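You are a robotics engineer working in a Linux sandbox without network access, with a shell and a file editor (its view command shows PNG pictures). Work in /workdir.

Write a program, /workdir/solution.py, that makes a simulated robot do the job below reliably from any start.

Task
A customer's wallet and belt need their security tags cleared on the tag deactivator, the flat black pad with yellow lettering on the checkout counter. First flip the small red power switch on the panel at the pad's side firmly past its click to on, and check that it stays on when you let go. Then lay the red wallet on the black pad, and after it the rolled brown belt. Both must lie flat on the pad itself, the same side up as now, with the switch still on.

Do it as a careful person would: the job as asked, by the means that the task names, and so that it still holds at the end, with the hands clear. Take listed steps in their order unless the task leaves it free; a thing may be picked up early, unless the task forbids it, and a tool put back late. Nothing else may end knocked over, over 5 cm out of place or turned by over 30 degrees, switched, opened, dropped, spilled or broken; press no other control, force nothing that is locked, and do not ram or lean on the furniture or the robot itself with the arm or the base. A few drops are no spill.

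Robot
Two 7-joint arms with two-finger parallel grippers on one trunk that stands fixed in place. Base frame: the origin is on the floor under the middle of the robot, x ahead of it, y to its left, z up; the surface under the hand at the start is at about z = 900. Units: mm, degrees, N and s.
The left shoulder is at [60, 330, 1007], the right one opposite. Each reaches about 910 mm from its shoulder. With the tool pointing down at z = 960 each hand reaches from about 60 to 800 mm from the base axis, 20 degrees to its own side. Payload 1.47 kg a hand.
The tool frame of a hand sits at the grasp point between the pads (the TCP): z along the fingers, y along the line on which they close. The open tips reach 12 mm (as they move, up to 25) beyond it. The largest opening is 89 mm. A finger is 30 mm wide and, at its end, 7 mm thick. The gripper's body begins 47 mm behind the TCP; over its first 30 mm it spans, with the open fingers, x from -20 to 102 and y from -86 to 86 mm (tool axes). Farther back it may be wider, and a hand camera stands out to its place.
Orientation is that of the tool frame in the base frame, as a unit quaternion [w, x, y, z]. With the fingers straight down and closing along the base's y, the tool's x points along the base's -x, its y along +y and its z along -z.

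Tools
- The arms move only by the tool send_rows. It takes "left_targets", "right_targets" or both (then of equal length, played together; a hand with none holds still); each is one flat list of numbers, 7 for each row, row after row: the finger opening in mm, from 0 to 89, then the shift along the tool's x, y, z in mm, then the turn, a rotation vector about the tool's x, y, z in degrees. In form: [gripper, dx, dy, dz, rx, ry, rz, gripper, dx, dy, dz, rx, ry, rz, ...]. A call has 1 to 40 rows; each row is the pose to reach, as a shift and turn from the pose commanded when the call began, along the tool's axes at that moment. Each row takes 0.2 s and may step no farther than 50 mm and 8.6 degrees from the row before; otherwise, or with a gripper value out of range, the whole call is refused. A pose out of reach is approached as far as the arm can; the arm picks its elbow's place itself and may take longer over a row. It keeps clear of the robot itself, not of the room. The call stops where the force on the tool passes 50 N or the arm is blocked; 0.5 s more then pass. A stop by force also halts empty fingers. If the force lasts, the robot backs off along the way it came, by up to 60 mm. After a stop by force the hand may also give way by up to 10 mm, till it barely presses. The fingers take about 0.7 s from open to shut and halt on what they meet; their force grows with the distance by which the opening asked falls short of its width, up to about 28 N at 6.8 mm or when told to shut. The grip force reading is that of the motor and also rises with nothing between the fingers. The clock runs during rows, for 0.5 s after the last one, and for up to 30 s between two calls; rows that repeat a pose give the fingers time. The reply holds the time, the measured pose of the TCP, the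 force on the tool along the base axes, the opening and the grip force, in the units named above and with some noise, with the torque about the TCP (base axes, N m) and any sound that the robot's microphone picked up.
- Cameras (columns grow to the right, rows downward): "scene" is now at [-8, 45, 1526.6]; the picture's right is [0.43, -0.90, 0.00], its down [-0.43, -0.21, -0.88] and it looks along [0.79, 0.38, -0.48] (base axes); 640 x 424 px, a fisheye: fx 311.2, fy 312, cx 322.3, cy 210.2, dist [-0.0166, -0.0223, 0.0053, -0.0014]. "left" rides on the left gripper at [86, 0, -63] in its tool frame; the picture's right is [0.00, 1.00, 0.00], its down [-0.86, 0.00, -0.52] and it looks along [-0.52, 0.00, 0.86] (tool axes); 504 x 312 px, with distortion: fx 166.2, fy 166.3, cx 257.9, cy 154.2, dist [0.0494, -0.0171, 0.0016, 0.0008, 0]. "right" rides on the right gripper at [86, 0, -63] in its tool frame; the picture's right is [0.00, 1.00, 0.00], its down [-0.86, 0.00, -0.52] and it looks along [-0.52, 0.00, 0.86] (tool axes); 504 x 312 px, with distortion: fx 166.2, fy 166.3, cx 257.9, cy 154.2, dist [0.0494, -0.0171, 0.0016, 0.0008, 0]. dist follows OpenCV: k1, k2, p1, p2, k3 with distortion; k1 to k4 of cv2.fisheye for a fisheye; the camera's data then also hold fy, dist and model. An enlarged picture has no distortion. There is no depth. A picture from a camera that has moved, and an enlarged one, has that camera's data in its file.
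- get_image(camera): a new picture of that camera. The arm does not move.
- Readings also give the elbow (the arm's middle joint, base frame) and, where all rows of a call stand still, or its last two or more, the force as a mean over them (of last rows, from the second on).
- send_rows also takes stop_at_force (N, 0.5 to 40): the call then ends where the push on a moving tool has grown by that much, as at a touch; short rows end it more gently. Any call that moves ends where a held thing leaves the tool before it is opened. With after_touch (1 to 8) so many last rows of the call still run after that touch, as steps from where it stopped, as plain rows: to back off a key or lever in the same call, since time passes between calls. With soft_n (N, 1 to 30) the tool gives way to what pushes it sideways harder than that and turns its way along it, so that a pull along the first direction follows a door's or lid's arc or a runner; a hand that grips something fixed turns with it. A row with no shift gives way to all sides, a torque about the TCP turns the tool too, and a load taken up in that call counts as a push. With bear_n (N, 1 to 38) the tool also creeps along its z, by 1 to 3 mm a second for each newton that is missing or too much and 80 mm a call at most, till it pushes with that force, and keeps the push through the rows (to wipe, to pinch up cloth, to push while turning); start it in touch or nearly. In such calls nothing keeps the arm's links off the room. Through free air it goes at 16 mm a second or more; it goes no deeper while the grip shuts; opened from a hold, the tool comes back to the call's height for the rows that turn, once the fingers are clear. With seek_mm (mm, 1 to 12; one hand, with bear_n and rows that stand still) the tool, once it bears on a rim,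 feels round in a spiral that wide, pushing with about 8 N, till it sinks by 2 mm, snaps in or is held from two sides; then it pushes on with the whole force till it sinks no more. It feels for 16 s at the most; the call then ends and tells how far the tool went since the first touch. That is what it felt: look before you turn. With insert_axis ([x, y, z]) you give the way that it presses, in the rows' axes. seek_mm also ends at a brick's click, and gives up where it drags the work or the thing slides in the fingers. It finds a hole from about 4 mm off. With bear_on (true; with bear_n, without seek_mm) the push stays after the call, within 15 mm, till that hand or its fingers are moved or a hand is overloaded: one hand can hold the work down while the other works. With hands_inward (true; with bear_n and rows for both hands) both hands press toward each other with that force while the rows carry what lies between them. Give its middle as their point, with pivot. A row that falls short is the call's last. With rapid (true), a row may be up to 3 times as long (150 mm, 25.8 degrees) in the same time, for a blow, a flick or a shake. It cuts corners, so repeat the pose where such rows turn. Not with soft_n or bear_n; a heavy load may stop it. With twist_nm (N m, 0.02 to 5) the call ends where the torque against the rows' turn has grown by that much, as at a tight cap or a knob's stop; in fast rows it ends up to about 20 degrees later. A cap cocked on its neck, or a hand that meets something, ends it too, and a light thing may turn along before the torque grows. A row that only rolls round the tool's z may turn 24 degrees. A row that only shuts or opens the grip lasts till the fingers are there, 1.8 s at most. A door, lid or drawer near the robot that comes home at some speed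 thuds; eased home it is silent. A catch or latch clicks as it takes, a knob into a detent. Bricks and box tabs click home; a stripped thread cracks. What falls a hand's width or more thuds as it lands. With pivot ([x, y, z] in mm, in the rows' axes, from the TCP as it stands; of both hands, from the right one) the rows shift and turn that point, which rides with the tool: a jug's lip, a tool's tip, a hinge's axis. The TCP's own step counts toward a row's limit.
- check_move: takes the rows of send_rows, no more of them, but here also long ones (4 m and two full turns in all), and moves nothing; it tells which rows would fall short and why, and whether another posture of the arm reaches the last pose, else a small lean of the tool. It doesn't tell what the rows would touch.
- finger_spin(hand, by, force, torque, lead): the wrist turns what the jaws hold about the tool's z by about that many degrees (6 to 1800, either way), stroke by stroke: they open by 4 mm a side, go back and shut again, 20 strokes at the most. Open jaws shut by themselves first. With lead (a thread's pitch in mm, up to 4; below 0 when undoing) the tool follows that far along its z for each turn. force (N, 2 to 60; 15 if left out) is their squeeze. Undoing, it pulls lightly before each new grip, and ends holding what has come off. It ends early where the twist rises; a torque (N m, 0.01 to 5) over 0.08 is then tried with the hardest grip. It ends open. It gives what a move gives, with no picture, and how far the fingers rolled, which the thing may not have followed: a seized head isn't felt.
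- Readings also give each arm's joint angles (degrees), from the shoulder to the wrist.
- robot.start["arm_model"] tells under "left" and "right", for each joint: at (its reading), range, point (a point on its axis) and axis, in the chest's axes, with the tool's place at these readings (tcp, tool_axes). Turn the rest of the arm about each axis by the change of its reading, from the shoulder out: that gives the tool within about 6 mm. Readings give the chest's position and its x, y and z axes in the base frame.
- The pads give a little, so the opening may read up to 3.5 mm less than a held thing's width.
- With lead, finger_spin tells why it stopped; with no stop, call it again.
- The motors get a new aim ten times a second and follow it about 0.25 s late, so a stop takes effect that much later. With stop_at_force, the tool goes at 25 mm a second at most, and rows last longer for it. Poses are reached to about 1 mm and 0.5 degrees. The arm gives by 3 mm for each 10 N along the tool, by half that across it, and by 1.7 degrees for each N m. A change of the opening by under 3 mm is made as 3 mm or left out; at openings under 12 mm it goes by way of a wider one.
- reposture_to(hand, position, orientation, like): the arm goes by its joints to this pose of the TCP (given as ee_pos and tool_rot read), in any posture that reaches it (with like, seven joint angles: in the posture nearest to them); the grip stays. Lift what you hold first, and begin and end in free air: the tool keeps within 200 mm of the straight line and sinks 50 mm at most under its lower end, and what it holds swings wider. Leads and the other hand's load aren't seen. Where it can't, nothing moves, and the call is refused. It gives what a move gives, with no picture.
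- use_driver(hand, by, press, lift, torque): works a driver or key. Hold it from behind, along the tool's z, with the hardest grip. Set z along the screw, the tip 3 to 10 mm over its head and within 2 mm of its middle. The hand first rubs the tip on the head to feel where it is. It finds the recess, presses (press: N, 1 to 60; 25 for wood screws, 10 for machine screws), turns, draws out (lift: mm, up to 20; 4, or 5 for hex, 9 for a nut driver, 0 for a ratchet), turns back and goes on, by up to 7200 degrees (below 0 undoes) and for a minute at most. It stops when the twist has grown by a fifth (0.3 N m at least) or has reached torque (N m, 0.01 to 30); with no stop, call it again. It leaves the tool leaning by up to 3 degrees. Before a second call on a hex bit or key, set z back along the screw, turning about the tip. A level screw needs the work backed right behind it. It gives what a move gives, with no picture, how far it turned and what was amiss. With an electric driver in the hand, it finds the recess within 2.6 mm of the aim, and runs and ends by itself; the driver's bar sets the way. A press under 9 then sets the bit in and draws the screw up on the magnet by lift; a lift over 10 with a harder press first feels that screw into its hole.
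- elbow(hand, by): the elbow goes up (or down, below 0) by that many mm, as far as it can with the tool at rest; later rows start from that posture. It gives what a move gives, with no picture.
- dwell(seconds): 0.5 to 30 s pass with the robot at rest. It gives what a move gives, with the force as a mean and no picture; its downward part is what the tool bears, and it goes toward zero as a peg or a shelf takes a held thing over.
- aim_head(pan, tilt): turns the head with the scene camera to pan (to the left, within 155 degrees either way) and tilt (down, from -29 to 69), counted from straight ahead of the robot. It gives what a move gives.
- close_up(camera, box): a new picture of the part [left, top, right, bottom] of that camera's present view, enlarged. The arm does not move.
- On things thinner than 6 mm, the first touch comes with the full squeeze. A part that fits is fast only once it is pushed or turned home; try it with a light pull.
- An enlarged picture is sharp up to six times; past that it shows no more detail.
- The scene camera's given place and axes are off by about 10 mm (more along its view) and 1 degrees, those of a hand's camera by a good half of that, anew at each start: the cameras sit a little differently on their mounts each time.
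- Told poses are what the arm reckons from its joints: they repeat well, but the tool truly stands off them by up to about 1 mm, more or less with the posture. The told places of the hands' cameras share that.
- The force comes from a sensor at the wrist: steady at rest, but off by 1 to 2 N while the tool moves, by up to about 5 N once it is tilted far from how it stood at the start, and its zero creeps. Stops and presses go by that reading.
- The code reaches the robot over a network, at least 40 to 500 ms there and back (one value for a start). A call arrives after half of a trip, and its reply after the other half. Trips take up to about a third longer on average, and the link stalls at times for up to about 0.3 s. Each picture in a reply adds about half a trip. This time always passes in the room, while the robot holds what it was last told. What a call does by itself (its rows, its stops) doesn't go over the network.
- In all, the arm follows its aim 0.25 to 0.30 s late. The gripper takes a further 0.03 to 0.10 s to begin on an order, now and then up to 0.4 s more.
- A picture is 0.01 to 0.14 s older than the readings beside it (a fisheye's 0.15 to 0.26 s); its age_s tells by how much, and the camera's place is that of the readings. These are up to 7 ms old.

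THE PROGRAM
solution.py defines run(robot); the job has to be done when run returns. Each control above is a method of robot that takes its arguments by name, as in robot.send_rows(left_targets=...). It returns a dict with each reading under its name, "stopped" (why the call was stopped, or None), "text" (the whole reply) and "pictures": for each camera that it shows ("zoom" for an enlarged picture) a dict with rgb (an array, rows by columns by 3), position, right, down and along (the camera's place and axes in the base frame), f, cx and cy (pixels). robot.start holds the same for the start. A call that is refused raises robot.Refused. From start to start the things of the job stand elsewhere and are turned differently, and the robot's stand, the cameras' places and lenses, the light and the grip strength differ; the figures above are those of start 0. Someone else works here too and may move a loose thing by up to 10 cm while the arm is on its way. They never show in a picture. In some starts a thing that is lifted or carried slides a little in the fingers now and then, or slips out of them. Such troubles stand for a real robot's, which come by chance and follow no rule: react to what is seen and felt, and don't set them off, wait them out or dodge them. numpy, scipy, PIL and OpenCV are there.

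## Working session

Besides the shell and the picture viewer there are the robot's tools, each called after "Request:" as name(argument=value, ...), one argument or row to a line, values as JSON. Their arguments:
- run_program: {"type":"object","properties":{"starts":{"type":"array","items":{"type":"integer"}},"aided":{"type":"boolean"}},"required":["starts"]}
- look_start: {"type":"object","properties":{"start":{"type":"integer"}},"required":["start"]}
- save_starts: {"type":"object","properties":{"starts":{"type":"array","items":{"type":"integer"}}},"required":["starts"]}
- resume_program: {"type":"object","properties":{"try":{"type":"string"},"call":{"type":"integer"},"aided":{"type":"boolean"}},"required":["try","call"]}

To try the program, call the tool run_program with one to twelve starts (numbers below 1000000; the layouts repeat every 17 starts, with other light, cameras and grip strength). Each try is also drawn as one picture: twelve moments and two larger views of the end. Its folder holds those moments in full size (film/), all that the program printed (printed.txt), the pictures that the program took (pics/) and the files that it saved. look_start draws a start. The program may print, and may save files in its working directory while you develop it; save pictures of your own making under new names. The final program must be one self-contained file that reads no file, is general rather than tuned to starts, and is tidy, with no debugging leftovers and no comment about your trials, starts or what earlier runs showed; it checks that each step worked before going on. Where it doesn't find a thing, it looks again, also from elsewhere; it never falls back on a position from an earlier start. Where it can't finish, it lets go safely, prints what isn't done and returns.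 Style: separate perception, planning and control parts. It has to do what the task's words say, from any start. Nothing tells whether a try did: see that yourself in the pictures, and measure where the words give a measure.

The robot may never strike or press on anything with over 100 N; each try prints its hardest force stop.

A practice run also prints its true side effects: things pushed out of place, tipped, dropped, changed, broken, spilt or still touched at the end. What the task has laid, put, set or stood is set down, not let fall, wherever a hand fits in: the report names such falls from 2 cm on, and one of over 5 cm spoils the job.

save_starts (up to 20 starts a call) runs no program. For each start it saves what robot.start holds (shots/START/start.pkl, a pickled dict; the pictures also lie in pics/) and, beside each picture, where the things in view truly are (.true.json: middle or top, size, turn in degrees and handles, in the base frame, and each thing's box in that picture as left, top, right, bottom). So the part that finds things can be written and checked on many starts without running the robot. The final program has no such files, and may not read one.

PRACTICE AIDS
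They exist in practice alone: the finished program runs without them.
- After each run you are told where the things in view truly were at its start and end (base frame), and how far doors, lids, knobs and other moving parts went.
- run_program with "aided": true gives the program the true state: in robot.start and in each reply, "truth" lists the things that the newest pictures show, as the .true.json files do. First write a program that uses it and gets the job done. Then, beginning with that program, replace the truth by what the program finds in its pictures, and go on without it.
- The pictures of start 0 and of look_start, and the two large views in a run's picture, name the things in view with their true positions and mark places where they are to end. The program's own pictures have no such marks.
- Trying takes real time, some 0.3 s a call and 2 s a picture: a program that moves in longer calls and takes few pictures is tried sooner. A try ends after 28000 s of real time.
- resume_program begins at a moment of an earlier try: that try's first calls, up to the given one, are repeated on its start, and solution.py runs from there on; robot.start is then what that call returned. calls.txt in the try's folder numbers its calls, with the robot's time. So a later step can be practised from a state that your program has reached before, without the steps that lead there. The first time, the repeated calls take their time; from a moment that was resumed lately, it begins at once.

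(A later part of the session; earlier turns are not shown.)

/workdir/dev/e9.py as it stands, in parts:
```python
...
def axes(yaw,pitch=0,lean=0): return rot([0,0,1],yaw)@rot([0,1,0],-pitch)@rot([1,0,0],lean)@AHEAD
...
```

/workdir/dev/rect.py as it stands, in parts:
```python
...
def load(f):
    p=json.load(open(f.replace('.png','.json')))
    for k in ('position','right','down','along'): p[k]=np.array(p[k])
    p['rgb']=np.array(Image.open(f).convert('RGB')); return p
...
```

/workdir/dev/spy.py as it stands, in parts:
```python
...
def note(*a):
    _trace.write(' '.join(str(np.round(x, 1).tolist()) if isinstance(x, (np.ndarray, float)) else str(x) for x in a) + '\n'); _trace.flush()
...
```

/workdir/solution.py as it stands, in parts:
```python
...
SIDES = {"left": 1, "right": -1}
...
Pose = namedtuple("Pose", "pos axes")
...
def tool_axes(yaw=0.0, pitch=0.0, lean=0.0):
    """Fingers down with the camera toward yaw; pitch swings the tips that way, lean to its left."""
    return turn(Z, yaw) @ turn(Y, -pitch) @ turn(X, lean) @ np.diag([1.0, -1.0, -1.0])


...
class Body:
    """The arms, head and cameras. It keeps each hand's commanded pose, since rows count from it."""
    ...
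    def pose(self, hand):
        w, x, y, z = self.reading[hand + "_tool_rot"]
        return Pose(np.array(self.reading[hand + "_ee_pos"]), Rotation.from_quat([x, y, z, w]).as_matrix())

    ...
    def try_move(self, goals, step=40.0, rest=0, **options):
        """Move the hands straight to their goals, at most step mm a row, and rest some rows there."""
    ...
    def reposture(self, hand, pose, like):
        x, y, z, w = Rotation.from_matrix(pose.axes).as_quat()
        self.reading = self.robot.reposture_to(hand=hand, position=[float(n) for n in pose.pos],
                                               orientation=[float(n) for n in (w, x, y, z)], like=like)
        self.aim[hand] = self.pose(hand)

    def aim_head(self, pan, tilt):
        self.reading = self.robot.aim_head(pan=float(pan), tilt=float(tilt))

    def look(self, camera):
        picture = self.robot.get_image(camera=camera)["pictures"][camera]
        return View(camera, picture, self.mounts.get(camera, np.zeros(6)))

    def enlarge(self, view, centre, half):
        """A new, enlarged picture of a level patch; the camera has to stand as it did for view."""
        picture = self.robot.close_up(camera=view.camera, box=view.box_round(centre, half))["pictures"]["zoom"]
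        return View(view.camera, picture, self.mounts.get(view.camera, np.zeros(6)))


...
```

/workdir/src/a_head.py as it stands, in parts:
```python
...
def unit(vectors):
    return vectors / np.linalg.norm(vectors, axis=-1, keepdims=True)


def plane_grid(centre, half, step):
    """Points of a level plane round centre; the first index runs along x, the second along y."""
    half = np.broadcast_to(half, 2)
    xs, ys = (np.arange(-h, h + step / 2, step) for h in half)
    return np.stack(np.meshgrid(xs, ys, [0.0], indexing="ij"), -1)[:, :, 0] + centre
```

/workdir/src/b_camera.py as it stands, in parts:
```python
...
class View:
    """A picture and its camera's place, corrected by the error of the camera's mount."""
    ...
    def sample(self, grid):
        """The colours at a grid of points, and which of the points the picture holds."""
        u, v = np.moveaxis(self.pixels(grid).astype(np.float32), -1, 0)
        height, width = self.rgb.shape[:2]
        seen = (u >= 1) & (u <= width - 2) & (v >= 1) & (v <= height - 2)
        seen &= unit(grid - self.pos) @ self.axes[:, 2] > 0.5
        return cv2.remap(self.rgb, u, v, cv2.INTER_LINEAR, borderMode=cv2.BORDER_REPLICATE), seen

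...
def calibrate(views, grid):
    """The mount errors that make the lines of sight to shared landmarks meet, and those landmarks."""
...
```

Request:
run_program(
  starts=[17,18,21,23,24,25,26,27,28,29,30,31],
  aided=true,
)

```text
start 17: the program ran to its end; ended at 28 s after 18 calls; force stops 0; side effects: none; picture: runs/014_start17/film.png
truly, at the start (base frame, mm): tagged wallet middle [494.0, 107.0, 909.0], turned 52.0 degrees; tag deactivator pad top [760.0, 80.0, 922.0], turned -90.0 degrees; tagged belt middle [461.0, -39.0, 917.0], turned 164.0 degrees
truly, at the end (base frame, mm): tag deactivator power switch middle [704.0, -95.0, 964.0], turned to -25.0 degrees (shut -25.0, open 25.0); tagged wallet middle [494.0, 107.0, 909.0], turned 52.0 degrees; tag deactivator pad top [760.0, 80.0, 922.0], turned -90.0 degrees; tagged belt middle [461.0, -39.0, 917.0], turned 164.0 degrees; cash register clear key middle [517.0, -610.0, 1057.0], slid to -0.0 (shut 0.0, open 5.0); priced polish tin middle [550.0, 245.0, 912.0], turned -90.0 degrees
truly, parts that move: cash register clear key slides from 0 (shut) to 5 (open) mm: -0 at the start, -0 to -0 on the way, -0 at the end; tag deactivator power switch turns from -25 (shut) to 25 (open) degrees: -25 at the start, -25 to -25 on the way, -25 at the end

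start 18: the program ran to its end; ended at 22 s after 18 calls; force stops 0; side effects: none; picture: runs/014_start18/film.png
truly, at the start (base frame, mm): tag deactivator power switch middle [704.0, -95.0, 964.0], turned to -25.0 degrees (shut -25.0, open 25.0); tagged wallet middle [419.0, 215.0, 909.0], turned -1.0 degrees; tag deactivator pad top [760.0, 80.0, 922.0], turned -90.0 degrees; tagged belt middle [406.0, -25.0, 917.0], turned 123.0 degrees; cash register clear key middle [517.0, -610.0, 1057.0], slid to -0.0 (shut 0.0, open 5.0); priced polish tin middle [550.0, 161.0, 912.0], turned -90.0 degrees; cash register drawer middle [424.0, -700.0, 931.0], slid to 0.0 (shut 0.0, open 260.0); cash register cash key middle [517.0, -790.0, 1057.0], slid to -0.0 (shut 0.0, open 5.0)
truly, at the end (base frame, mm): tag deactivator power switch middle [704.0, -95.0, 964.0], turned to -25.0 degrees (shut -25.0, open 25.0); tagged wallet middle [419.0, 215.0, 909.0], turned -1.0 degrees; tag deactivator pad top [760.0, 80.0, 922.0], turned -90.0 degrees; tagged belt middle [406.0, -25.0, 917.0], turned 123.0 degrees; cash register clear key middle [517.0, -610.0, 1057.0], slid to -0.0 (shut 0.0, open 5.0); priced polish tin middle [550.0, 161.0, 912.0], turned -90.0 degrees
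truly, parts that move: tag deactivator power switch turns from -25 (shut) to 25 (open) degrees: -25 at the start, -25 to -25 on the way, -25 at the end; cash register clear key slides from 0 (shut) to 5 (open) mm: -0 at the start, -0 to -0 on the way, -0 at the end; cash register drawer slides from 0 (shut) to 260 (open) mm: 0 at the start, 0 to 0 on the way, 0 at the end; cash register cash key slides from 0 (shut) to 5 (open) mm: -0 at the start, -0 to -0 on the way, -0 at the end

start 21: the program ran to its end; ended at 28 s after 18 calls; force stops 0; side effects: none; picture: runs/014_start21/film.png
truly, at the start (base frame, mm): tagged wallet middle [393.0, 166.0, 909.0], turned -124.0 degrees; tag deactivator pad top [760.0, 30.0, 922.0], turned -90.0 degrees; tagged belt middle [586.0, -107.0, 917.0], turned -50.0 degrees; priced polish tin middle [550.0, 104.0, 912.0], turned -90.0 degrees
truly, at the end (base frame, mm): tag deactivator power switch middle [704.0, -145.0, 964.0], turned to -25.0 degrees (shut -25.0, open 25.0); tagged wallet middle [393.0, 166.0, 909.0], turned -124.0 degrees; tag deactivator pad top [760.0, 30.0, 922.0], turned -90.0 degrees; tagged belt middle [586.0, -107.0, 917.0], turned -50.0 degrees; cash register clear key middle [517.0, -660.0, 1057.0], slid to -0.0 (shut 0.0, open 5.0)
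truly, parts that move: cash register clear key slides from 0 (shut) to 5 (open) mm: -0 at the start, -0 to -0 on the way, -0 at the end; tag deactivator power switch turns from -25 (shut) to 25 (open) degrees: -25 at the start, -25 to -25 on the way, -25 at the end

start 23: the program ran to its end; ended at 24 s after 18 calls; force stops 0; side effects: none; picture: runs/014_start23/film.png
truly, at the start (base frame, mm): tagged wallet middle [535.0, -24.0, 909.0], turned 90.0 degrees; tag deactivator pad top [760.0, 30.0, 922.0], turned -90.0 degrees; tagged belt middle [374.0, -33.0, 917.0], turned 4.0 degrees; priced polish tin middle [550.0, 119.0, 912.0], turned -90.0 degrees
truly, at the end (base frame, mm): tag deactivator power switch middle [704.0, -145.0, 964.0], turned to -25.0 degrees (shut -25.0, open 25.0); tagged wallet middle [535.0, -24.0, 909.0], turned 90.0 degrees; tag deactivator pad top [760.0, 30.0, 922.0], turned -90.0 degrees; tagged belt middle [374.0, -33.0, 917.0], turned 4.0 degrees; cash register clear key middle [517.0, -660.0, 1057.0], slid to -0.0 (shut 0.0, open 5.0)
truly, parts that move: cash register clear key slides from 0 (shut) to 5 (open) mm: -0 at the start, -0 to -0 on the way, -0 at the end; tag deactivator power switch turns from -25 (shut) to 25 (open) degrees: -25 at the start, -25 to -25 on the way, -25 at the end

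start 24: the program ran to its end; ended at 25 s after 18 calls; force stops 0; side effects: none; picture: runs/014_start24/film.png
truly, at the start (base frame, mm): tagged wallet middle [465.0, -70.0, 909.0], turned 133.0 degrees; tag deactivator pad top [760.0, 30.0, 922.0], turned -90.0 degrees; tagged belt middle [313.0, -63.0, 917.0], turned -7.0 degrees; priced polish tin middle [513.0, 170.0, 912.0], turned -90.0 degrees
truly, at the end (base frame, mm): tag deactivator power switch middle [704.0, -145.0, 964.0], turned to -25.0 degrees (shut -25.0, open 25.0); tagged wallet middle [465.0, -70.0, 909.0], turned 133.0 degrees; tag deactivator pad top [760.0, 30.0, 922.0], turned -90.0 degrees; tagged belt middle [313.0, -63.0, 917.0], turned -7.0 degrees; cash register clear key middle [517.0, -660.0, 1057.0], slid to -0.0 (shut 0.0, open 5.0); priced polish tin middle [513.0, 170.0, 912.0], turned -90.0 degrees
truly, parts that move: cash register clear key slides from 0 (shut) to 5 (open) mm: -0 at the start, -0 to -0 on the way, -0 at the end; tag deactivator power switch turns from -25 (shut) to 25 (open) degrees: -25 at the start, -25 to -25 on the way, -25 at the end

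start 25: the program ran to its end; ended at 24 s after 18 calls; force stops 0; side effects: none; picture: runs/014_start25/film.png
truly, at the start (base frame, mm): tag deactivator power switch middle [704.0, -45.0, 964.0], turned to -25.0 degrees (shut -25.0, open 25.0); tagged wallet middle [410.0, 224.0, 909.0], turned 15.0 degrees; tag deactivator pad top [760.0, 130.0, 922.0], turned -90.0 degrees; tagged belt middle [453.0, 33.0, 917.0], turned -153.0 degrees; cash register clear key middle [517.0, -560.0, 1057.0], slid to -0.0 (shut 0.0, open 5.0); cash register drawer middle [424.0, -650.0, 931.0], slid to 0.0 (shut 0.0, open 260.0); cash register cash key middle [517.0, -740.0, 1057.0], slid to -0.0 (shut 0.0, open 5.0); priced polish tin middle [550.0, 224.0, 912.0], turned -90.0 degrees
truly, at the end (base frame, mm): tag deactivator power switch middle [704.0, -45.0, 964.0], turned to -25.0 degrees (shut -25.0, open 25.0); tagged wallet middle [410.0, 224.0, 909.0], turned 15.0 degrees; tag deactivator pad top [760.0, 130.0, 922.0], turned -90.0 degrees; tagged belt middle [453.0, 33.0, 917.0], turned -153.0 degrees; cash register clear key middle [517.0, -560.0, 1057.0], slid to -0.0 (shut 0.0, open 5.0); priced polish tin middle [550.0, 224.0, 912.0], turned -90.0 degrees; cash register drawer middle [424.0, -650.0, 931.0], slid to 0.0 (shut 0.0, open 260.0)
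truly, parts that move: tag deactivator power switch turns from -25 (shut) to 25 (open) degrees: -25 at the start, -25 to -25 on the way, -25 at the end; cash register clear key slides from 0 (shut) to 5 (open) mm: -0 at the start, -0 to -0 on the way, -0 at the end; cash register drawer slides from 0 (shut) to 260 (open) mm: 0 at the start, 0 to 0 on the way, 0 at the end; cash register cash key slides from 0 (shut) to 5 (open) mm: -0 at the start, -0 to -0 on the way, -0 at the end

start 26: the program ran to its end; ended at 24 s after 18 calls; force stops 0; side effects: none; picture: runs/014_start26/film.png
truly, at the start (base frame, mm): tagged wallet middle [548.0, -57.0, 909.0], turned -117.0 degrees; tag deactivator pad top [760.0, 30.0, 922.0], turned -90.0 degrees; tagged belt middle [352.0, -120.0, 917.0], turned 51.0 degrees; priced polish tin middle [550.0, 95.0, 912.0], turned -90.0 degrees
truly, at the end (base frame, mm): tag deactivator power switch middle [704.0, -145.0, 964.0], turned to -25.0 degrees (shut -25.0, open 25.0); tagged wallet middle [548.0, -57.0, 909.0], turned -117.0 degrees; tag deactivator pad top [760.0, 30.0, 922.0], turned -90.0 degrees; tagged belt middle [352.0, -120.0, 917.0], turned 51.0 degrees
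truly, parts that move: cash register clear key slides from 0 (shut) to 5 (open) mm: -0 at the start, -0 to -0 on the way, -0 at the end; tag deactivator power switch turns from -25 (shut) to 25 (open) degrees: -25 at the start, -25 to -25 on the way, -25 at the end

start 27: the program ran to its end; ended at 28 s after 18 calls; force stops 0; side effects: none; picture: runs/014_start27/film.png
truly, at the start (base frame, mm): tagged wallet middle [388.0, -45.0, 909.0], turned -38.0 degrees; tag deactivator pad top [760.0, -20.0, 922.0], turned -90.0 degrees; tagged belt middle [564.0, -45.0, 917.0], turned 107.0 degrees; priced polish tin middle [490.0, 120.0, 912.0], turned -90.0 degrees
truly, at the end (base frame, mm): tag deactivator power switch middle [704.0, -195.0, 964.0], turned to -25.0 degrees (shut -25.0, open 25.0); tagged wallet middle [388.0, -45.0, 909.0], turned -38.0 degrees; tag deactivator pad top [760.0, -20.0, 922.0], turned -90.0 degrees; tagged belt middle [564.0, -45.0, 917.0], turned 107.0 degrees; priced polish tin middle [490.0, 120.0, 912.0], turned -90.0 degrees
truly, parts that move: tag deactivator power switch turns from -25 (shut) to 25 (open) degrees: -25 at the start, -25 to -25 on the way, -25 at the end

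start 28: the program ran to its end; ended at 32 s after 18 calls; force stops 0; side effects: none; picture: runs/014_start28/film.png
truly, at the start (base frame, mm): tagged wallet middle [363.0, 104.0, 909.0], turned 134.0 degrees; tag deactivator pad top [810.0, 80.0, 922.0], turned -90.0 degrees; tagged belt middle [618.0, -97.0, 917.0], turned -60.0 degrees; priced polish tin middle [600.0, 118.0, 912.0], turned -90.0 degrees
truly, at the end (base frame, mm): tag deactivator power switch middle [754.0, -95.0, 964.0], turned to -25.0 degrees (shut -25.0, open 25.0); tagged wallet middle [363.0, 104.0, 909.0], turned 134.0 degrees; tag deactivator pad top [810.0, 80.0, 922.0], turned -90.0 degrees; tagged belt middle [618.0, -97.0, 917.0], turned -60.0 degrees; cash register clear key middle [567.0, -610.0, 1057.0], slid to -0.0 (shut 0.0, open 5.0)
truly, parts that move: cash register clear key slides from 0 (shut) to 5 (open) mm: -0 at the start, -0 to -0 on the way, -0 at the end; tag deactivator power switch turns from -25 (shut) to 25 (open) degrees: -25 at the start, -25 to -25 on the way, -25 at the end

start 29: the program ran to its end; ended at 25 s after 18 calls; force stops 0; side effects: none; picture: runs/014_start29/film.png
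truly, at the start (base frame, mm): tag deactivator power switch middle [704.0, -95.0, 964.0], turned to -25.0 degrees (shut -25.0, open 25.0); tagged wallet middle [409.0, 227.0, 909.0], turned -79.0 degrees; tag deactivator pad top [760.0, 80.0, 922.0], turned -90.0 degrees; tagged belt middle [580.0, 14.0, 917.0], turned -6.0 degrees; cash register clear key middle [517.0, -610.0, 1057.0], slid to -0.0 (shut 0.0, open 5.0); cash register cash key middle [517.0, -790.0, 1057.0], slid to -0.0 (shut 0.0, open 5.0); cash register drawer middle [424.0, -700.0, 931.0], slid to 0.0 (shut 0.0, open 260.0); priced polish tin middle [587.0, 220.0, 912.0], turned -90.0 degrees
truly, at the end (base frame, mm): tag deactivator power switch middle [704.0, -95.0, 964.0], turned to -25.0 degrees (shut -25.0, open 25.0); tagged wallet middle [409.0, 227.0, 909.0], turned -79.0 degrees; tag deactivator pad top [760.0, 80.0, 922.0], turned -90.0 degrees; tagged belt middle [580.0, 14.0, 917.0], turned -6.0 degrees; cash register clear key middle [517.0, -610.0, 1057.0], slid to -0.0 (shut 0.0, open 5.0); priced polish tin middle [587.0, 220.0, 912.0], turned -90.0 degrees
truly, parts that move: tag deactivator power switch turns from -25 (shut) to 25 (open) degrees: -25 at the start, -25 to -25 on the way, -25 at the end; cash register clear key slides from 0 (shut) to 5 (open) mm: -0 at the start, -0 to -0 on the way, -0 at the end; cash register cash key slides from 0 (shut) to 5 (open) mm: -0 at the start, -0 to -0 on the way, -0 at the end; cash register drawer slides from 0 (shut) to 260 (open) mm: 0 at the start, 0 to 0 on the way, 0 at the end

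start 30: the program ran to its end; ended at 30 s after 18 calls; force stops 0; side effects: none; picture: runs/014_start30/film.png
truly, at the start (base frame, mm): tagged wallet middle [503.0, -53.0, 909.0], turned -7.0 degrees; tag deactivator pad top [760.0, -20.0, 922.0], turned -90.0 degrees; tagged belt middle [366.0, 124.0, 917.0], turned -144.0 degrees; priced polish tin middle [502.0, 120.0, 912.0], turned -90.0 degrees
truly, at the end (base frame, mm): tag deactivator power switch middle [704.0, -195.0, 964.0], turned to -25.0 degrees (shut -25.0, open 25.0); tagged wallet middle [503.0, -53.0, 909.0], turned -7.0 degrees; tag deactivator pad top [760.0, -20.0, 922.0], turned -90.0 degrees; tagged belt middle [366.0, 124.0, 917.0], turned -144.0 degrees; priced polish tin middle [502.0, 120.0, 912.0], turned -90.0 degrees
truly, parts that move: tag deactivator power switch turns from -25 (shut) to 25 (open) degrees: -25 at the start, -25 to -25 on the way, -25 at the end

start 31: the program ran to its end; ended at 23 s after 18 calls; force stops 0; side effects: none; picture: runs/014_start31/film.png
truly, at the start (base frame, mm): tagged wallet middle [427.0, 107.0, 909.0], turned -5.0 degrees; tag deactivator pad top [810.0, 30.0, 922.0], turned -90.0 degrees; tagged belt middle [380.0, -161.0, 917.0], turned -109.0 degrees
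truly, at the end (base frame, mm): tag deactivator power switch middle [754.0, -145.0, 964.0], turned to -25.0 degrees (shut -25.0, open 25.0); tagged wallet middle [427.0, 107.0, 909.0], turned -5.0 degrees; tag deactivator pad top [810.0, 30.0, 922.0], turned -90.0 degrees; tagged belt middle [380.0, -161.0, 917.0], turned -109.0 degrees
truly, parts that move: cash register clear key slides from 0 (shut) to 5 (open) mm: -0 at the start, -0 to -0 on the way, -0 at the end; tag deactivator power switch turns from -25 (shut) to 25 (open) degrees: -25 at the start, -25 to -25 on the way, -25 at the end
```

```bash
cd /workdir && cat > dev/off.py <<'E'
import pickle,glob,time,sys,os
src=''.join(open(f).read() for f in sorted(glob.glob('/workdir/src/*.py')))
exec(compile(src,'sol','exec'))
from PIL import Image
def loadlog(d): return pickle.load(open(d+'/log.pkl','rb'))
def save(a,f): Image.fromarray(np.clip(a,0,255).astype(np.uint8)).save(f)
def top(a): return a[::-1,::-1]
E
cat > dev/t_cal.py <<'E'
exec(open('/workdir/dev/off.py').read())
out={}
for d in sorted(glob.glob('runs/01[34]_*')):
    log=loadlog(d)
    views=[View(e['camera'],e['pic']) for e in log if e['zoom'] or e['camera']!='scene']
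    t=time.process_time()
    try:
        m,pts=calibrate(views,plane_grid(np.array([600.,0,915]),(350,375),0.8))
    except Setback as e:
        print(d,e); continue
    out[d]=(m,pts)
    h,e=np.histogram(pts[:,2],np.arange(880,945,1))
    near=pts[np.abs(pts[:,2]-900)<6,2]; pad=pts[(np.abs(pts[:,2]-922)<5)&(pts[:,0]>690),2]
    print(d[5:],round(time.process_time()-t,1),len(pts),'cnt',len(near),np.round(np.median(near),1),'pad',len(pad),np.round(np.median(pad),1),*[np.round(m[k],1) for k in m])
pickle.dump(out,open('dev/cal.pkl','wb'))
E
python dev/t_cal.py
```

```text
013_start19 4.0 294 cnt 8 901.2 pad 166 920.7 [ 0.9 -5.3  9.9 -0.2  0.2 -0.3] [-3.9 -3.1  3.2 -0.6  0.1 -0.5] [ 4.4  0.3 -6.5  0.2  0.1 -0.3]
013_start20 3.8 534 cnt 2 901.3 pad 423 921.8 [ 0.4  0.4 -5.2  0.1  0.1 -0.1] [ 2.9 -0.4  8.   0.4 -0.1 -1. ] [-0.7 13.5 -6.9  0.7 -0.1 -0.4]
013_start22 4.0 696 cnt 8 902.4 pad 505 919.8 [ 2.4 -3.1  7.5  0.   0.5 -0. ] [ 2.1  3.1  4.4  0.2 -0.3  0.3] [ 6.6 11.4 -0.4 -0.9  0.3  0.4]
014_start17 4.1 710 cnt 10 901.2 pad 473 922.6 [0.2 7.5 1.6 0.3 0.1 0.9] [ 4.5  6.4 -4.9  0.5  0.2  0.2] [-2.6 11.5  6.2  0.7 -0.1  1. ]
014_start18 4.0 508 cnt 4 902.2 pad 370 926.1 [ 2.8  1.1 -7.4 -0.  -0.1  0.5] [10.9  4.1 23.6  1.7 -1.1 -0.6] [ 5.5  6.4  5.2  0.7 -0.5  0.2]
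014_start21 4.2 803 cnt 4 903.6 pad 569 921.9 [-2.5  1.3  7.6 -0.9 -0.7 -0.3] [-1.2  9.4  2.3 -0.2  0.3  0.4] [ 8.2  0.2 18.9 -0.1  0.8  1.1]
014_start23 3.9 601 cnt 4 897.5 pad 475 920.4 [ 1.9 -1.7 -2.5  0.1 -0.2  0. ] [ -4.7   3.8 -11.6   0.4   0.3  -0.3] [ 2.3 -9.6 23.5  0.7  1.1  0.5]
014_start24 4.6 656 cnt 8 900.3 pad 490 922.0 [ 1.6  4.2 -4.1  0.2 -0.   0.1] [ 1.6 -4.9  7.9  0.9 -0.3  0.5] [ 5.9 -2.   5.6 -0.4 -0.8 -0.3]
014_start25 3.9 355 cnt 2 896.3 pad 261 923.4 [-1.1 -0.2 -8.2  0.4  0.2  0.2] [ 7.4  4.  11.7  1.  -1.7 -0.2] [ 6.1 -3.4  7.2  0.2 -1.4  0.5]
014_start26 4.3 663 cnt 17 902.3 pad 430 919.6 [ 2.5 -4.  -0.9 -0.8  0.3  0. ] [-3.4 -8.   4.1 -1.  -0.6 -0. ] [  3.9   0.8 -18.3   0.4  -0.9   0.4]
014_start27 4.0 777 cnt 6 902.7 pad 597 922.2 [ -2.3   1.4 -13.4   0.1  -0.2  -0.3] [-0.   4.5 -1.3 -0.4  0.3  0.3] [ 8.3  3.1 15.4 -0.7 -0.6 -0.1]
014_start28 3.8 524 cnt 9 901.0 pad 234 924.6 [ 3.4  3.  -8.   0.3 -0.4 -0.1] [ 5.3  6.4  5.5  0.7  0.1 -0.2] [-0.7  2.4  9.3  0.8 -0.8 -0.5]
014_start29 3.9 815 cnt 12 902.0 pad 558 921.0 [ 1.4  2.7 -4.3  0.  -0.1  0.1] [  5.1   4.4 -13.2   0.4   0.2  -0.2] [ 6.2  2.3  7.4  0.1 -0.1  0.1]
014_start30 3.7 583 cnt 4 902.0 pad 413 921.0 [-0.9  6.9  1.  -0.3  0.3 -0.6] [-5.4 -4.7 -4.4 -0.3 -0.3 -0.1] [ 0.7  1.8 -4.6  0.3  1.6  0.3]
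014_start31 3.8 340 cnt 5 901.1 pad 205 922.8 [-2.4 -4.4  3.9  0.7  0.3 -0.4] [-2.3  1.1  0.5  0.1 -0.6 -0.6] [ 9.3 -2.6 16.1 -0.1  0.  -0.1]
```

```bash
cd /workdir && cat > dev/t_view.py <<'E'
exec(open('/workdir/dev/off.py').read())
cal=pickle.load(open('dev/cal.pkl','rb'))
ims=[]
for d in sorted(cal):
    log=loadlog(d)
    e=[e for e in log if e['zoom']][0]
    v=View('scene',e['pic'],cal[d][0]['scene'])
    c,seen=v.sample(plane_grid(np.array([590.,50,915]),(380,380),2.0))
    ims.append(top(c*seen[...,None]))
ims.append(ims[0]*0)
save(np.vstack([np.hstack(ims[i:i+4]) for i in range(0,16,4)]),'pics/ov.png')
print(e['pic']['rgb'].shape,{k:v for k,v in e['pic'].items() if k!='rgb'})
E
python dev/t_view.py
```

```text
(640, 640, 3) {'position': array([ -10.5,    8. , 1498.2]), 'right': array([ 0.0871, -0.9962,  0.    ]), 'down': array([-0.7055, -0.0617, -0.706 ]), 'along': array([ 0.7033,  0.0615, -0.7082]), 'f': 560.9, 'cx': 332.1, 'cy': 272.1, 'age_s': 0.227}
```

View /workdir/pics/ov.png

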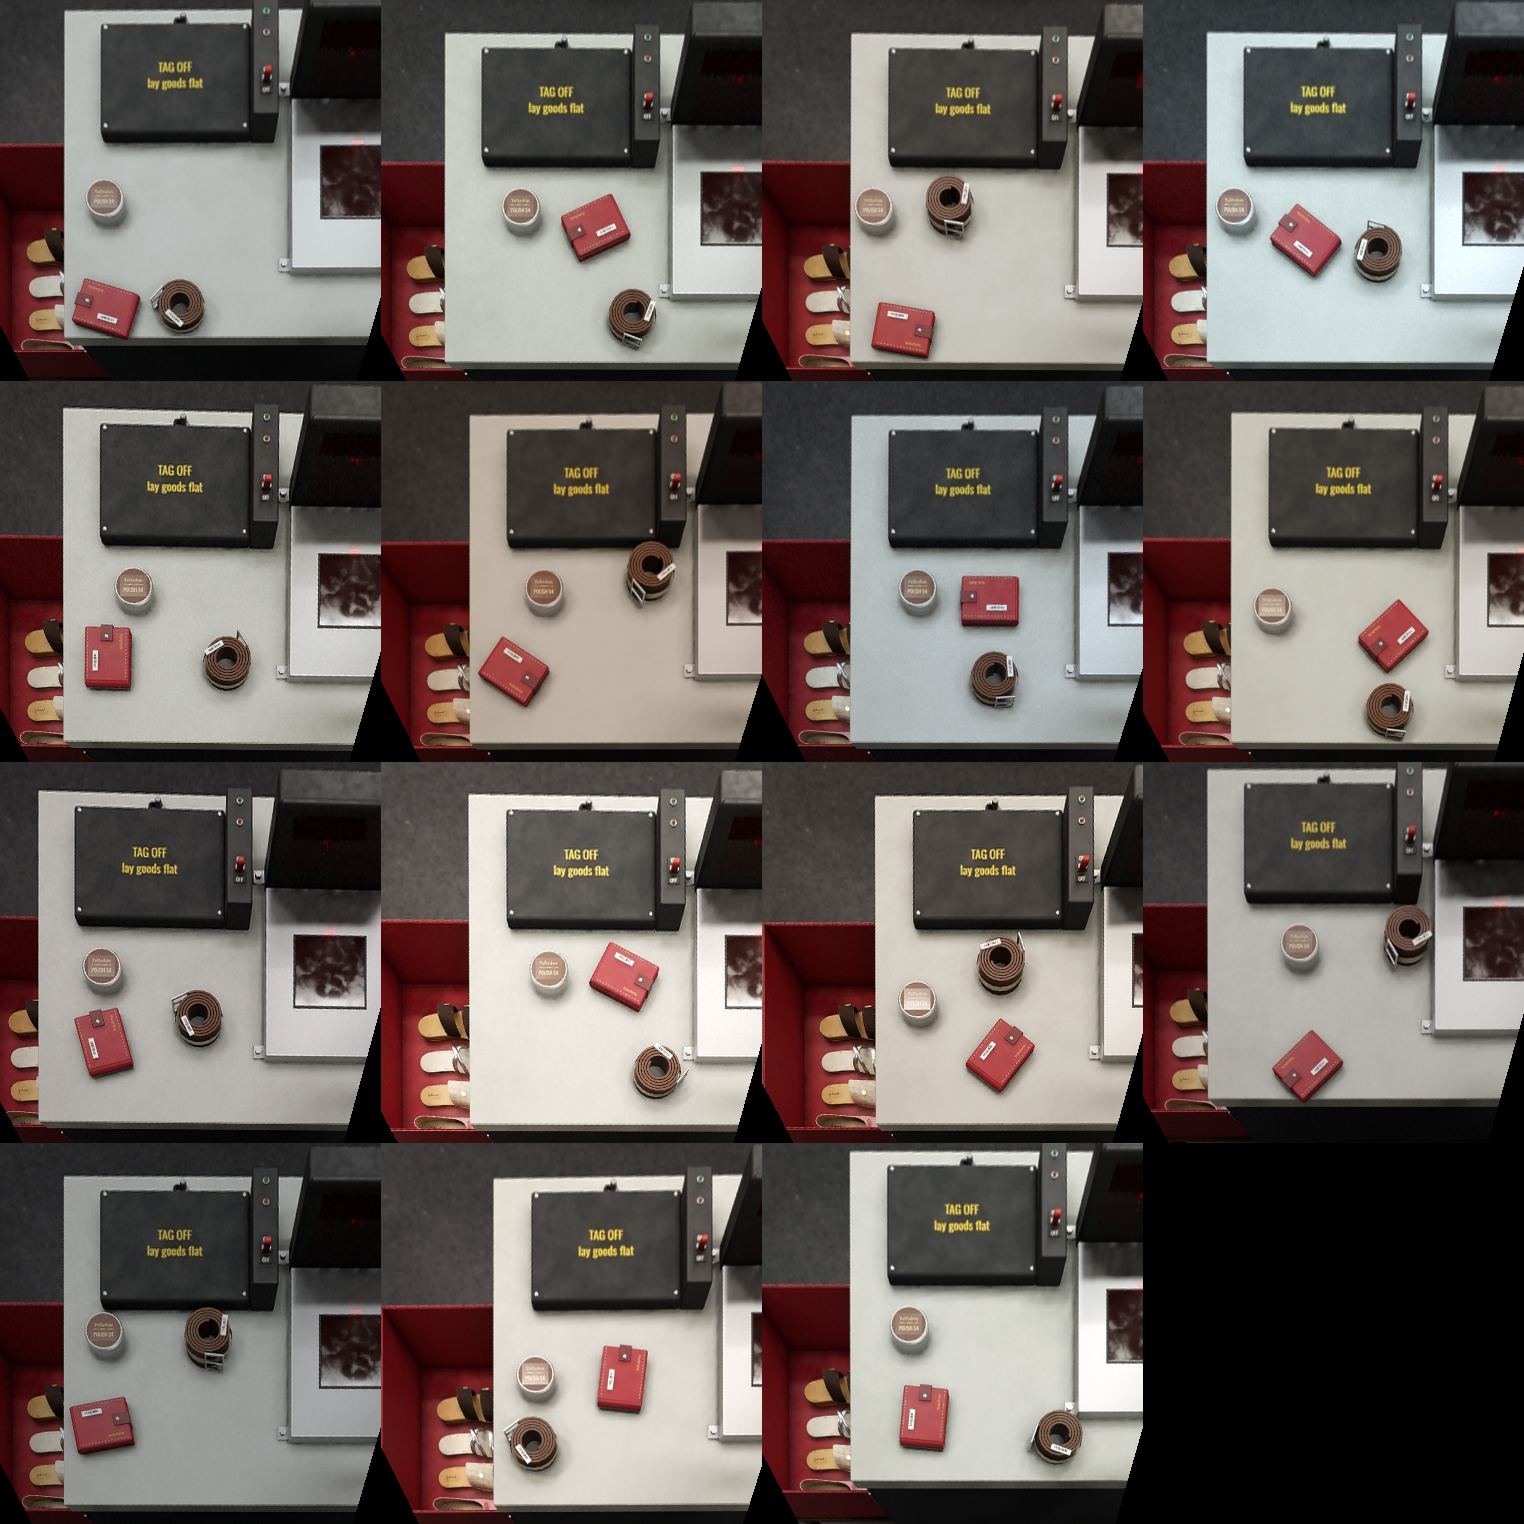

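```bash
cd /workdir && cat > dev/t_col.py <<'E'
exec(open('/workdir/dev/off.py').read())
cal=pickle.load(open('dev/cal.pkl','rb'))
def truths(log):
    T={}
    for e in log:
        for t in e['truth'] or []: T.setdefault(t['name'],t)
    return T
if __name__=='__main__':
  acc={}
  for d in sorted(cal):
    log=loadlog(d); T=truths(log)
    w=T['tagged wallet']; b=T['tagged belt']; p=T['tag deactivator pad']; tin=T.get('priced polish tin')
    pc=np.array(p.get('centre') or p.get('top'),float)
    line=d[9:]
    for cam in ('scene','left','right'):
        vs=[View(cam,e['pic'],cal[d][0][cam]) for e in log if e['camera']==cam and (e['zoom'] or cam!='scene')]
        ws=[]
        for v in vs:
            c,s=v.sample(plane_grid(np.array([pc[0]-250,pc[1],900]),(130,190),3.0))
            if cam!='scene':
                sight=unit(plane_grid(np.array([pc[0]-250,pc[1],900]),(130,190),3.0)-v.pos)@v.axes; s&=sight[...,1]<0.15*sight[...,2]
            c=c[s]
            if len(c)>500:
                g=c.min(1); k=g>0.7*np.percentile(g,90); ws.append(np.median(c[k],0))
        line+=' '+cam[0]+str(np.round(ws).astype(int).tolist()).replace(' ','')
    print(line)
E
python dev/t_col.py; python - <<'E'
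import pickle
l=pickle.load(open('/workdir/runs/014_start17/log.pkl','rb'))
print(l[0]['truth'])
E
```

```text
start19 s[[184,188,185]] l[[226,218,205],[205,198,187],[186,180,169],[202,195,183]] r[[229,228,226],[222,221,220],[212,211,210],[213,212,210]]
start20 s[[197,200,191]] l[[200,201,194],[212,212,206],[159,160,154],[179,179,173]] r[[184,184,177],[174,174,167],[164,164,158],[161,161,153]]
start22 s[[200,198,189]] l[[227,231,221],[201,206,196],[184,187,176],[215,220,209]] r[[202,197,180],[203,198,180],[199,194,176],[185,180,162]]
start17 s[[205,220,221]] l[[202,206,198],[180,184,176],[165,169,162],[191,195,187]] r[[173,173,168],[184,185,179],[175,176,170],[166,167,160]]
start18 s[[192,192,184]] l[[212,212,200],[216,216,205],[184,183,172],[220,219,206]] r[[240,236,220],[222,219,203],[236,231,215],[213,209,193]]
start21 s[[191,178,164]] l[[184,178,167],[199,193,182],[171,165,155],[175,168,158]] r[[194,188,177],[177,171,159],[188,182,170],[172,166,153]]
start23 s[[178,187,187]] l[[129,128,124],[138,137,132],[113,112,107],[130,129,124]] r[[189,178,168],[180,168,158],[173,162,152],[175,165,154]]
start24 s[[198,196,184]] l[[223,212,198],[234,222,208],[198,188,173],[228,216,201]] r[[177,172,163],[158,153,144],[164,159,150],[153,148,139]]
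start25 s[[180,177,172]] l[[198,191,180],[193,186,176],[178,172,162],[181,174,164]] r[[182,181,172],[178,176,168],[165,163,155],[179,177,167]]
start26 s[[236,231,222]] l[[209,210,207],[237,238,235],[194,194,189],[232,233,229]] r[[228,222,215],[219,213,204],[204,199,190],[192,187,178]]
start27 s[[210,203,190]] l[[189,184,174],[199,193,183],[174,169,158],[202,196,185]] r[[186,181,169],[183,178,166],[177,172,161],[179,174,161]]
start28 s[[182,179,174]] l[[171,171,167],[199,199,195],[172,173,168],[186,186,181]] r[[194,197,192],[175,178,172],[174,177,171],[183,186,180]]
start29 s[[153,155,153]] l[[173,178,176],[187,192,189],[162,168,164],[191,197,194]] r[[220,223,218],[210,213,207],[203,205,199],[183,185,178]]
start30 s[[224,219,209]] l[[177,172,166],[192,188,181],[172,168,162],[175,171,165]] r[[186,184,176],[169,167,159],[180,178,170],[162,159,151]]
start31 s[[215,216,206]] l[[209,211,200],[206,208,197],[191,193,183],[202,204,194]] r[[204,197,183],[203,197,182],[195,189,175],[186,180,165]]
[{'name': 'tagged wallet', 'centre': [494.0, 107.0, 909.0], 'size': [113.0, 90.0, 19.0], 'yaw': 52.0, 'tilt': 0, 'foot_top_z': [900.0, 919.0]}, {'name': 'tag deactivator pad', 'top': [760.0, 80.0, 922.0], 'size': [290.0, 210.0], 'yaw': -90.0}, {'name': 'tagged belt', 'centre': [461.0, -39.0, 917.0], 'size': [94.0, 94.0, 34.0], 'yaw': 164.0, 'tilt': 0, 'foot_top_z': [900.0, 934.0]}, {'name': 'cash register clear key', 'centre': [517.0, -610.0, 1057.0], 'handles': [[515.0, -610.0, 1061.0]], 'moves': 'slides', 'axis': [0.4, 0.0, -0.91], 'now': -0.0, 'shut_open': [0.0, 5.0]}, {'name': 'priced polish tin', 'centre': [550.0, 245.0, 912.0], 'size': [77.0, 77.0, 24.0], 'yaw': -90.0, 'tilt': 0, 'foot_top_z': [900.0, 924.0]}]
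```

```bash
cd /workdir && cat > dev/t_col2.py <<'E'
exec(open('/workdir/dev/off.py').read())
import matplotlib; matplotlib.use('Agg')
cal=pickle.load(open('dev/cal.pkl','rb'))
def truths(log):
    T={}
    for e in log:
        for t in e['truth'] or []: T.setdefault(t['name'],t)
    return T
def white(vs):
    px=np.concatenate([v.rgb[::4,::4].reshape(-1,3) for v in vs]); k=(px.min(1)>0.75*px.max(1))&(px.min(1)>100)&(px.max(1)<250)
    w=np.median(px[k],0); return w/w.mean()
E
python -c "import matplotlib" ; cat > dev/t_col2.py <<'E'
exec(open('/workdir/dev/off.py').read())
cal=pickle.load(open('dev/cal.pkl','rb'))
def truths(log):
    T={}
    for e in log:
        for t in e['truth'] or []: T.setdefault(t['name'],t)
    return T
def white(vs):
    px=np.concatenate([v.rgb[::4,::4].reshape(-1,3) for v in vs]); k=(px.min(1)>0.75*px.max(1))&(px.min(1)>100)&(px.max(1)<250)
    w=np.median(px[k],0); return w/w.mean()
rows={}
for d in sorted(cal):
    log=loadlog(d); T=truths(log)
    w=T['tagged wallet']; b=T['tagged belt']; p=T['tag deactivator pad']; tin=T.get('priced polish tin')
    for cam in ('scene','left','right'):
        vs=[View(cam,e['pic'],cal[d][0][cam]) for e in log if e['camera']==cam and (e['zoom'] or cam!='scene')]
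        W=white(vs)
        for v in vs:
            for name,t,z,r0,r1 in (('wallet',w,919,0,42),('belt',b,934,25,43),('tin',tin,924,0,30),('pad',p,922,60,90)):
                if t is None: continue
                c0=np.array([*(t.get('centre') or t['top'])[:2],z],float); g=plane_grid(c0,r1,2.0); r=np.linalg.norm(g-c0,axis=-1)
                c,s=v.sample(g); k=(r>=r0)&(r<=r1)
                if cam!='scene':
                    sight=unit(g-v.pos)@v.axes; s&=sight[...,1]<0.15*sight[...,2]
                if s[k].all():
                    c=c[k]/W; R,G,B=c.T
                    sat=(R-np.minimum(G,B))/(R+1); hue=(G-B)/np.maximum(R-np.minimum(G,B),1)
                    rows.setdefault((name,cam=='scene'),[]).append([np.median(R),*np.percentile(sat,[20,50,80]),*np.percentile(hue,[20,50,80])])
np.set_printoptions(precision=2,suppress=True,linewidth=150)
for k in sorted(rows):
    a=np.array(rows[k]); print(k,len(a)); print('  min',a.min(0)); print('  med',np.median(a,0)); print('  max',a.max(0))
E
python dev/t_col2.py
```

```text
('belt', False) 20
  min [60.16  0.12  0.32  0.36  0.22  0.26  0.3 ]
  med [88.98  0.31  0.43  0.53  0.27  0.3   0.32]
  max [123.84   0.44   0.55   0.65   0.3    0.32   0.35]
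('belt', True) 15
  min [83.26  0.16  0.28  0.36  0.21  0.26  0.28]
  med [105.68   0.26   0.34   0.46   0.26   0.29   0.32]
  max [147.81   0.34   0.42   0.52   0.29   0.31   0.33]
('pad', False) 17
  min [33.43 -0.04 -0.02 -0.   -2.29 -1.72 -1.04]
  med [57.15  0.01  0.02  0.03 -0.6  -0.17  0.3 ]
  max [77.42  0.02  0.03  0.05  0.09  0.35  0.73]
('pad', True) 15
  min [45.64 -0.04 -0.03 -0.01 -2.84 -1.95 -1.09]
  med [60.65  0.    0.02  0.03 -1.19 -0.65 -0.07]
  max [90.04  0.04  0.05  0.06  0.18  0.39  0.67]
('tin', False) 49
  min [66.2   0.    0.08  0.2  -5.75  0.18  0.26]
  med [115.91   0.41   0.48   0.57   0.29   0.31   0.43]
  max [203.21   0.54   0.63   0.71   0.31   0.34   0.46]
('tin', True) 15
  min [109.25   0.02   0.07   0.22  -1.05   0.12   0.27]
  med [148.85   0.18   0.22   0.26   0.23   0.28   0.38]
  max [202.13   0.28   0.33   0.36   0.31   0.34   0.42]
('wallet', False) 29
  min [109.5    0.39   0.44   0.47  -0.1   -0.09  -0.07]
  med [156.77   0.54   0.63   0.67  -0.07  -0.06  -0.05]
  max [200.64   0.62   0.72   0.74  -0.06  -0.05  -0.03]
('wallet', True) 15
  min [132.1    0.4    0.48   0.49  -0.1   -0.08  -0.07]
  med [165.08   0.47   0.53   0.55  -0.08  -0.07  -0.05]
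  max [206.12   0.51   0.58   0.6   -0.05  -0.04  -0.03]Traceback (most recent call last):
  File "<string>", line 1, in <module>
    import matplotlib
ModuleNotFoundError: No module named 'matplotlib'
```

```bash
cd /workdir && cat > dev/e11.py <<'E'
HOME=[0.0,-40.0,0.0,110.0,0.0,108.0,0.0]
def run(robot):
    b=Body(robot)
    park={h:Pose(np.array([300.,s*350,1220]),tool_axes()) for h,s in SIDES.items()}
    for h in SIDES: b.reposture(h,park[h],HOME)
    b.aim_head(5,45)
    v=b.look('scene')
    P=np.array([330.,60,1080])
    s=unit(P+np.array([50,0,50])-v.pos); out=[]
    zt=unit(np.cross(s,Y)); zt*=-np.sign(zt[2])
    for name,A,o in (('A',np.stack([s,np.cross(zt,s),zt],1),0),('A',np.stack([s,np.cross(zt,s),zt],1),54),('B',np.stack([np.cross(-s,zt),-s,zt],1),0)):
        b.opening['left']=o
        note(b.try_move({'left':Pose(P,A)},rest=5))
        p=b.pose('left')
        z=b.enlarge(v,p.pos-70*p.axes[:,2],(150,150))
        out.append((name,p.pos,p.axes,z.picture))
    _pickle.dump(out,open('sil.pkl','wb'))
E
cat src/*.py dev/e11.py dev/spy.py > solution.py
```

```text
(no output)
```

Request:
run_program(
  starts=[19],
)

```text
start 19: the program ran to its end; ended at 20 s after 10 calls; force stops 0; side effects: none; picture: runs/015_start19/film.png
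truly, at the start (base frame, mm): tagged wallet middle [356.0, 221.0, 909.0], turned 73.0 degrees; tag deactivator pad top [810.0, 80.0, 922.0], turned -90.0 degrees; tagged belt middle [354.0, 69.0, 917.0], turned -133.0 degrees
truly, at the end (base frame, mm): tag deactivator power switch middle [754.0, -95.0, 964.0], turned to -25.0 degrees (shut -25.0, open 25.0); tagged wallet middle [356.0, 221.0, 909.0], turned 73.0 degrees; tag deactivator pad top [810.0, 80.0, 922.0], turned -90.0 degrees; tagged belt middle [354.0, 69.0, 917.0], turned -133.0 degrees; priced polish tin middle [568.0, 220.0, 912.0], turned -90.0 degrees; cash register clear key middle [567.0, -610.0, 1057.0], slid to -0.0 (shut 0.0, open 5.0)
truly, parts that move: cash register clear key slides from 0 (shut) to 5 (open) mm: -0 at the start, -0 to -0 on the way, -0 at the end; tag deactivator power switch turns from -25 (shut) to 25 (open) degrees: -25 at the start, -25 to -25 on the way, -25 at the end
```

```bash
cd /workdir && cat > dev/t_sil.py <<'E'
exec(open('/workdir/dev/off.py').read())
cal=pickle.load(open('dev/cal.pkl','rb'))
ims=[]
for name,pos,A,pic in pickle.load(open('runs/015_start19/sil.pkl','rb')):
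    v=View('scene',pic,cal['runs/013_start19'][0]['scene'])
    lat=A[:,1] if name=='A' else A[:,0]
    a=np.arange(-120,120,0.5); d=np.arange(-190,40,0.5)
    g=pos+d[:,None,None]*A[:,2]+a[None,:,None]*lat
    c,s=v.sample(g); c=np.ascontiguousarray(255*(c/255)**0.6).astype(np.uint8)
    for x in range(-120,120,20): cv2.line(c,((x+120)*2,0),((x+120)*2,460),(0,200,255) if x else (255,0,0),1); cv2.putText(c,str(x),((x+120)*2,455),0,0.35,(255,0,0))
    for z in range(-180,40,20): cv2.line(c,(0,(z+190)*2),(480,(z+190)*2),(0,200,255) if z else (255,0,0),1); cv2.putText(c,str(z),(0,(z+190)*2),0,0.35,(255,0,0))
    ims.append(c)
save(np.hstack(ims),'pics/sil.png')
E
python dev/t_sil.py
```

```text
(no output)
```

View /workdir/pics/sil.png

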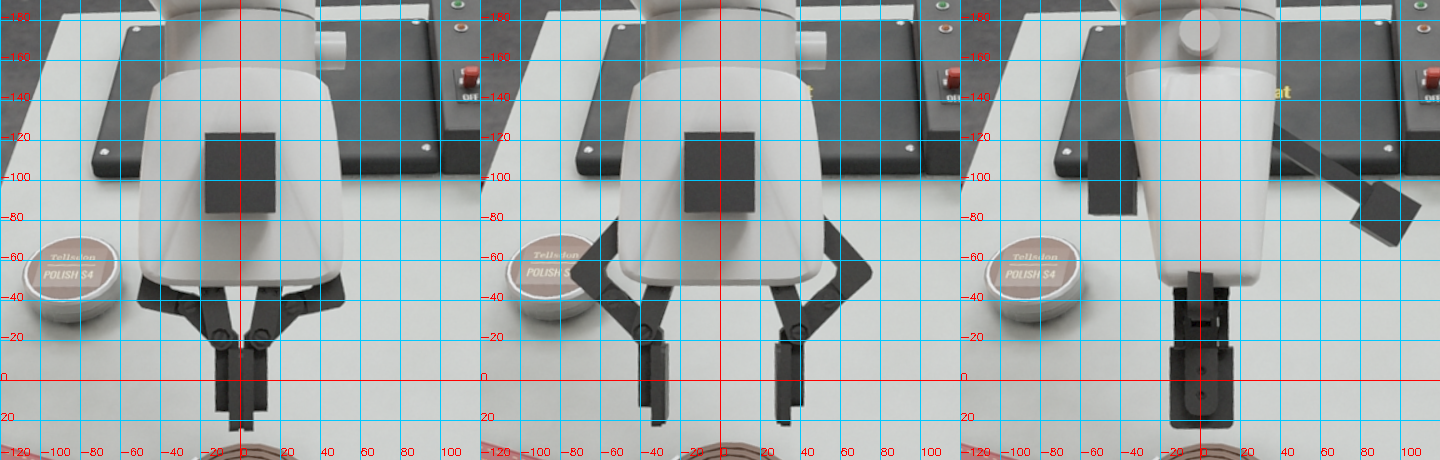

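```bash
cd /workdir && python - <<'E'
import pickle,numpy as np
for s in (0,5):
    st=pickle.load(open(f'shots/{s}/start.pkl','rb'))
    print([k for k in st.keys()])
    m=st['arm_model']['left']
    if s==0: print(m)
    J=m['joints'] if 'joints' in m else None
    P=np.array([j['point'] for j in J]);A=np.array([j['axis'] for j in J]); tcp=np.array(m['tcp']); T=np.array(m['tool_axes'])
    print(np.linalg.norm(P[3]-P[1]),np.linalg.norm(P[5]-P[3]), T@(P[5]-tcp), T.T@(P[5]-tcp), st['chest position'], P[1])
E
```

```text
['stopped', 'text', 't', 'left_ee_pos', 'left_tool_rot', 'left_contact_force', 'left_moment', 'left_opening', 'left_grip_force', 'left_joint angles', 'left_elbow', 'right_ee_pos', 'right_tool_rot', 'right_contact_force', 'right_moment', 'right_opening', 'right_grip_force', 'right_joint angles', 'right_elbow', 'chest position', 'chest axes', 'head pan, tilt', 'pictures', 'arm_model']
{'at': [57.78, -15.52, -20.17, 83.28, -5.67, 111.22, -143.79], 'range': [[-175.0, 175.0], [-116.0, 118.0], [-175.0, 175.0], [-3.0, 181.0], [-175.0, 175.0], [-95.0, 178.0], [-175.0, 175.0]], 'point': [[60.0, 330.0, 0.0], [60.0, 330.0, 0.0], [18.2, 396.3, 282.3], [58.8, 365.8, 295.5], [298.4, 199.8, 491.4], [298.4, 199.8, 491.4], [359.7, 154.9, 394.4]], 'axis': [[0.0, 0.0, -1.0], [0.846, 0.5332, 0.0], [0.1427, -0.2264, -0.9635], [0.617, 0.7815, -0.0922], [-0.7519, 0.5509, -0.3622], [0.591, 0.8067, -0.0001], [-0.0001, 0.0002, 1.0]], 'slides': [False, False, False, False, False, False, False], 'tcp': [359.7, 154.8, 244.6], 'tool_axes': [[-1.0, 0.0003, -0.0001], [0.0003, 1.0, -0.0002], [0.0001, -0.0002, -1.0]]}Traceback (most recent call last):
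  File "<stdin>", line 8, in <module>
TypeError: 'NoneType' object is not iterable
```

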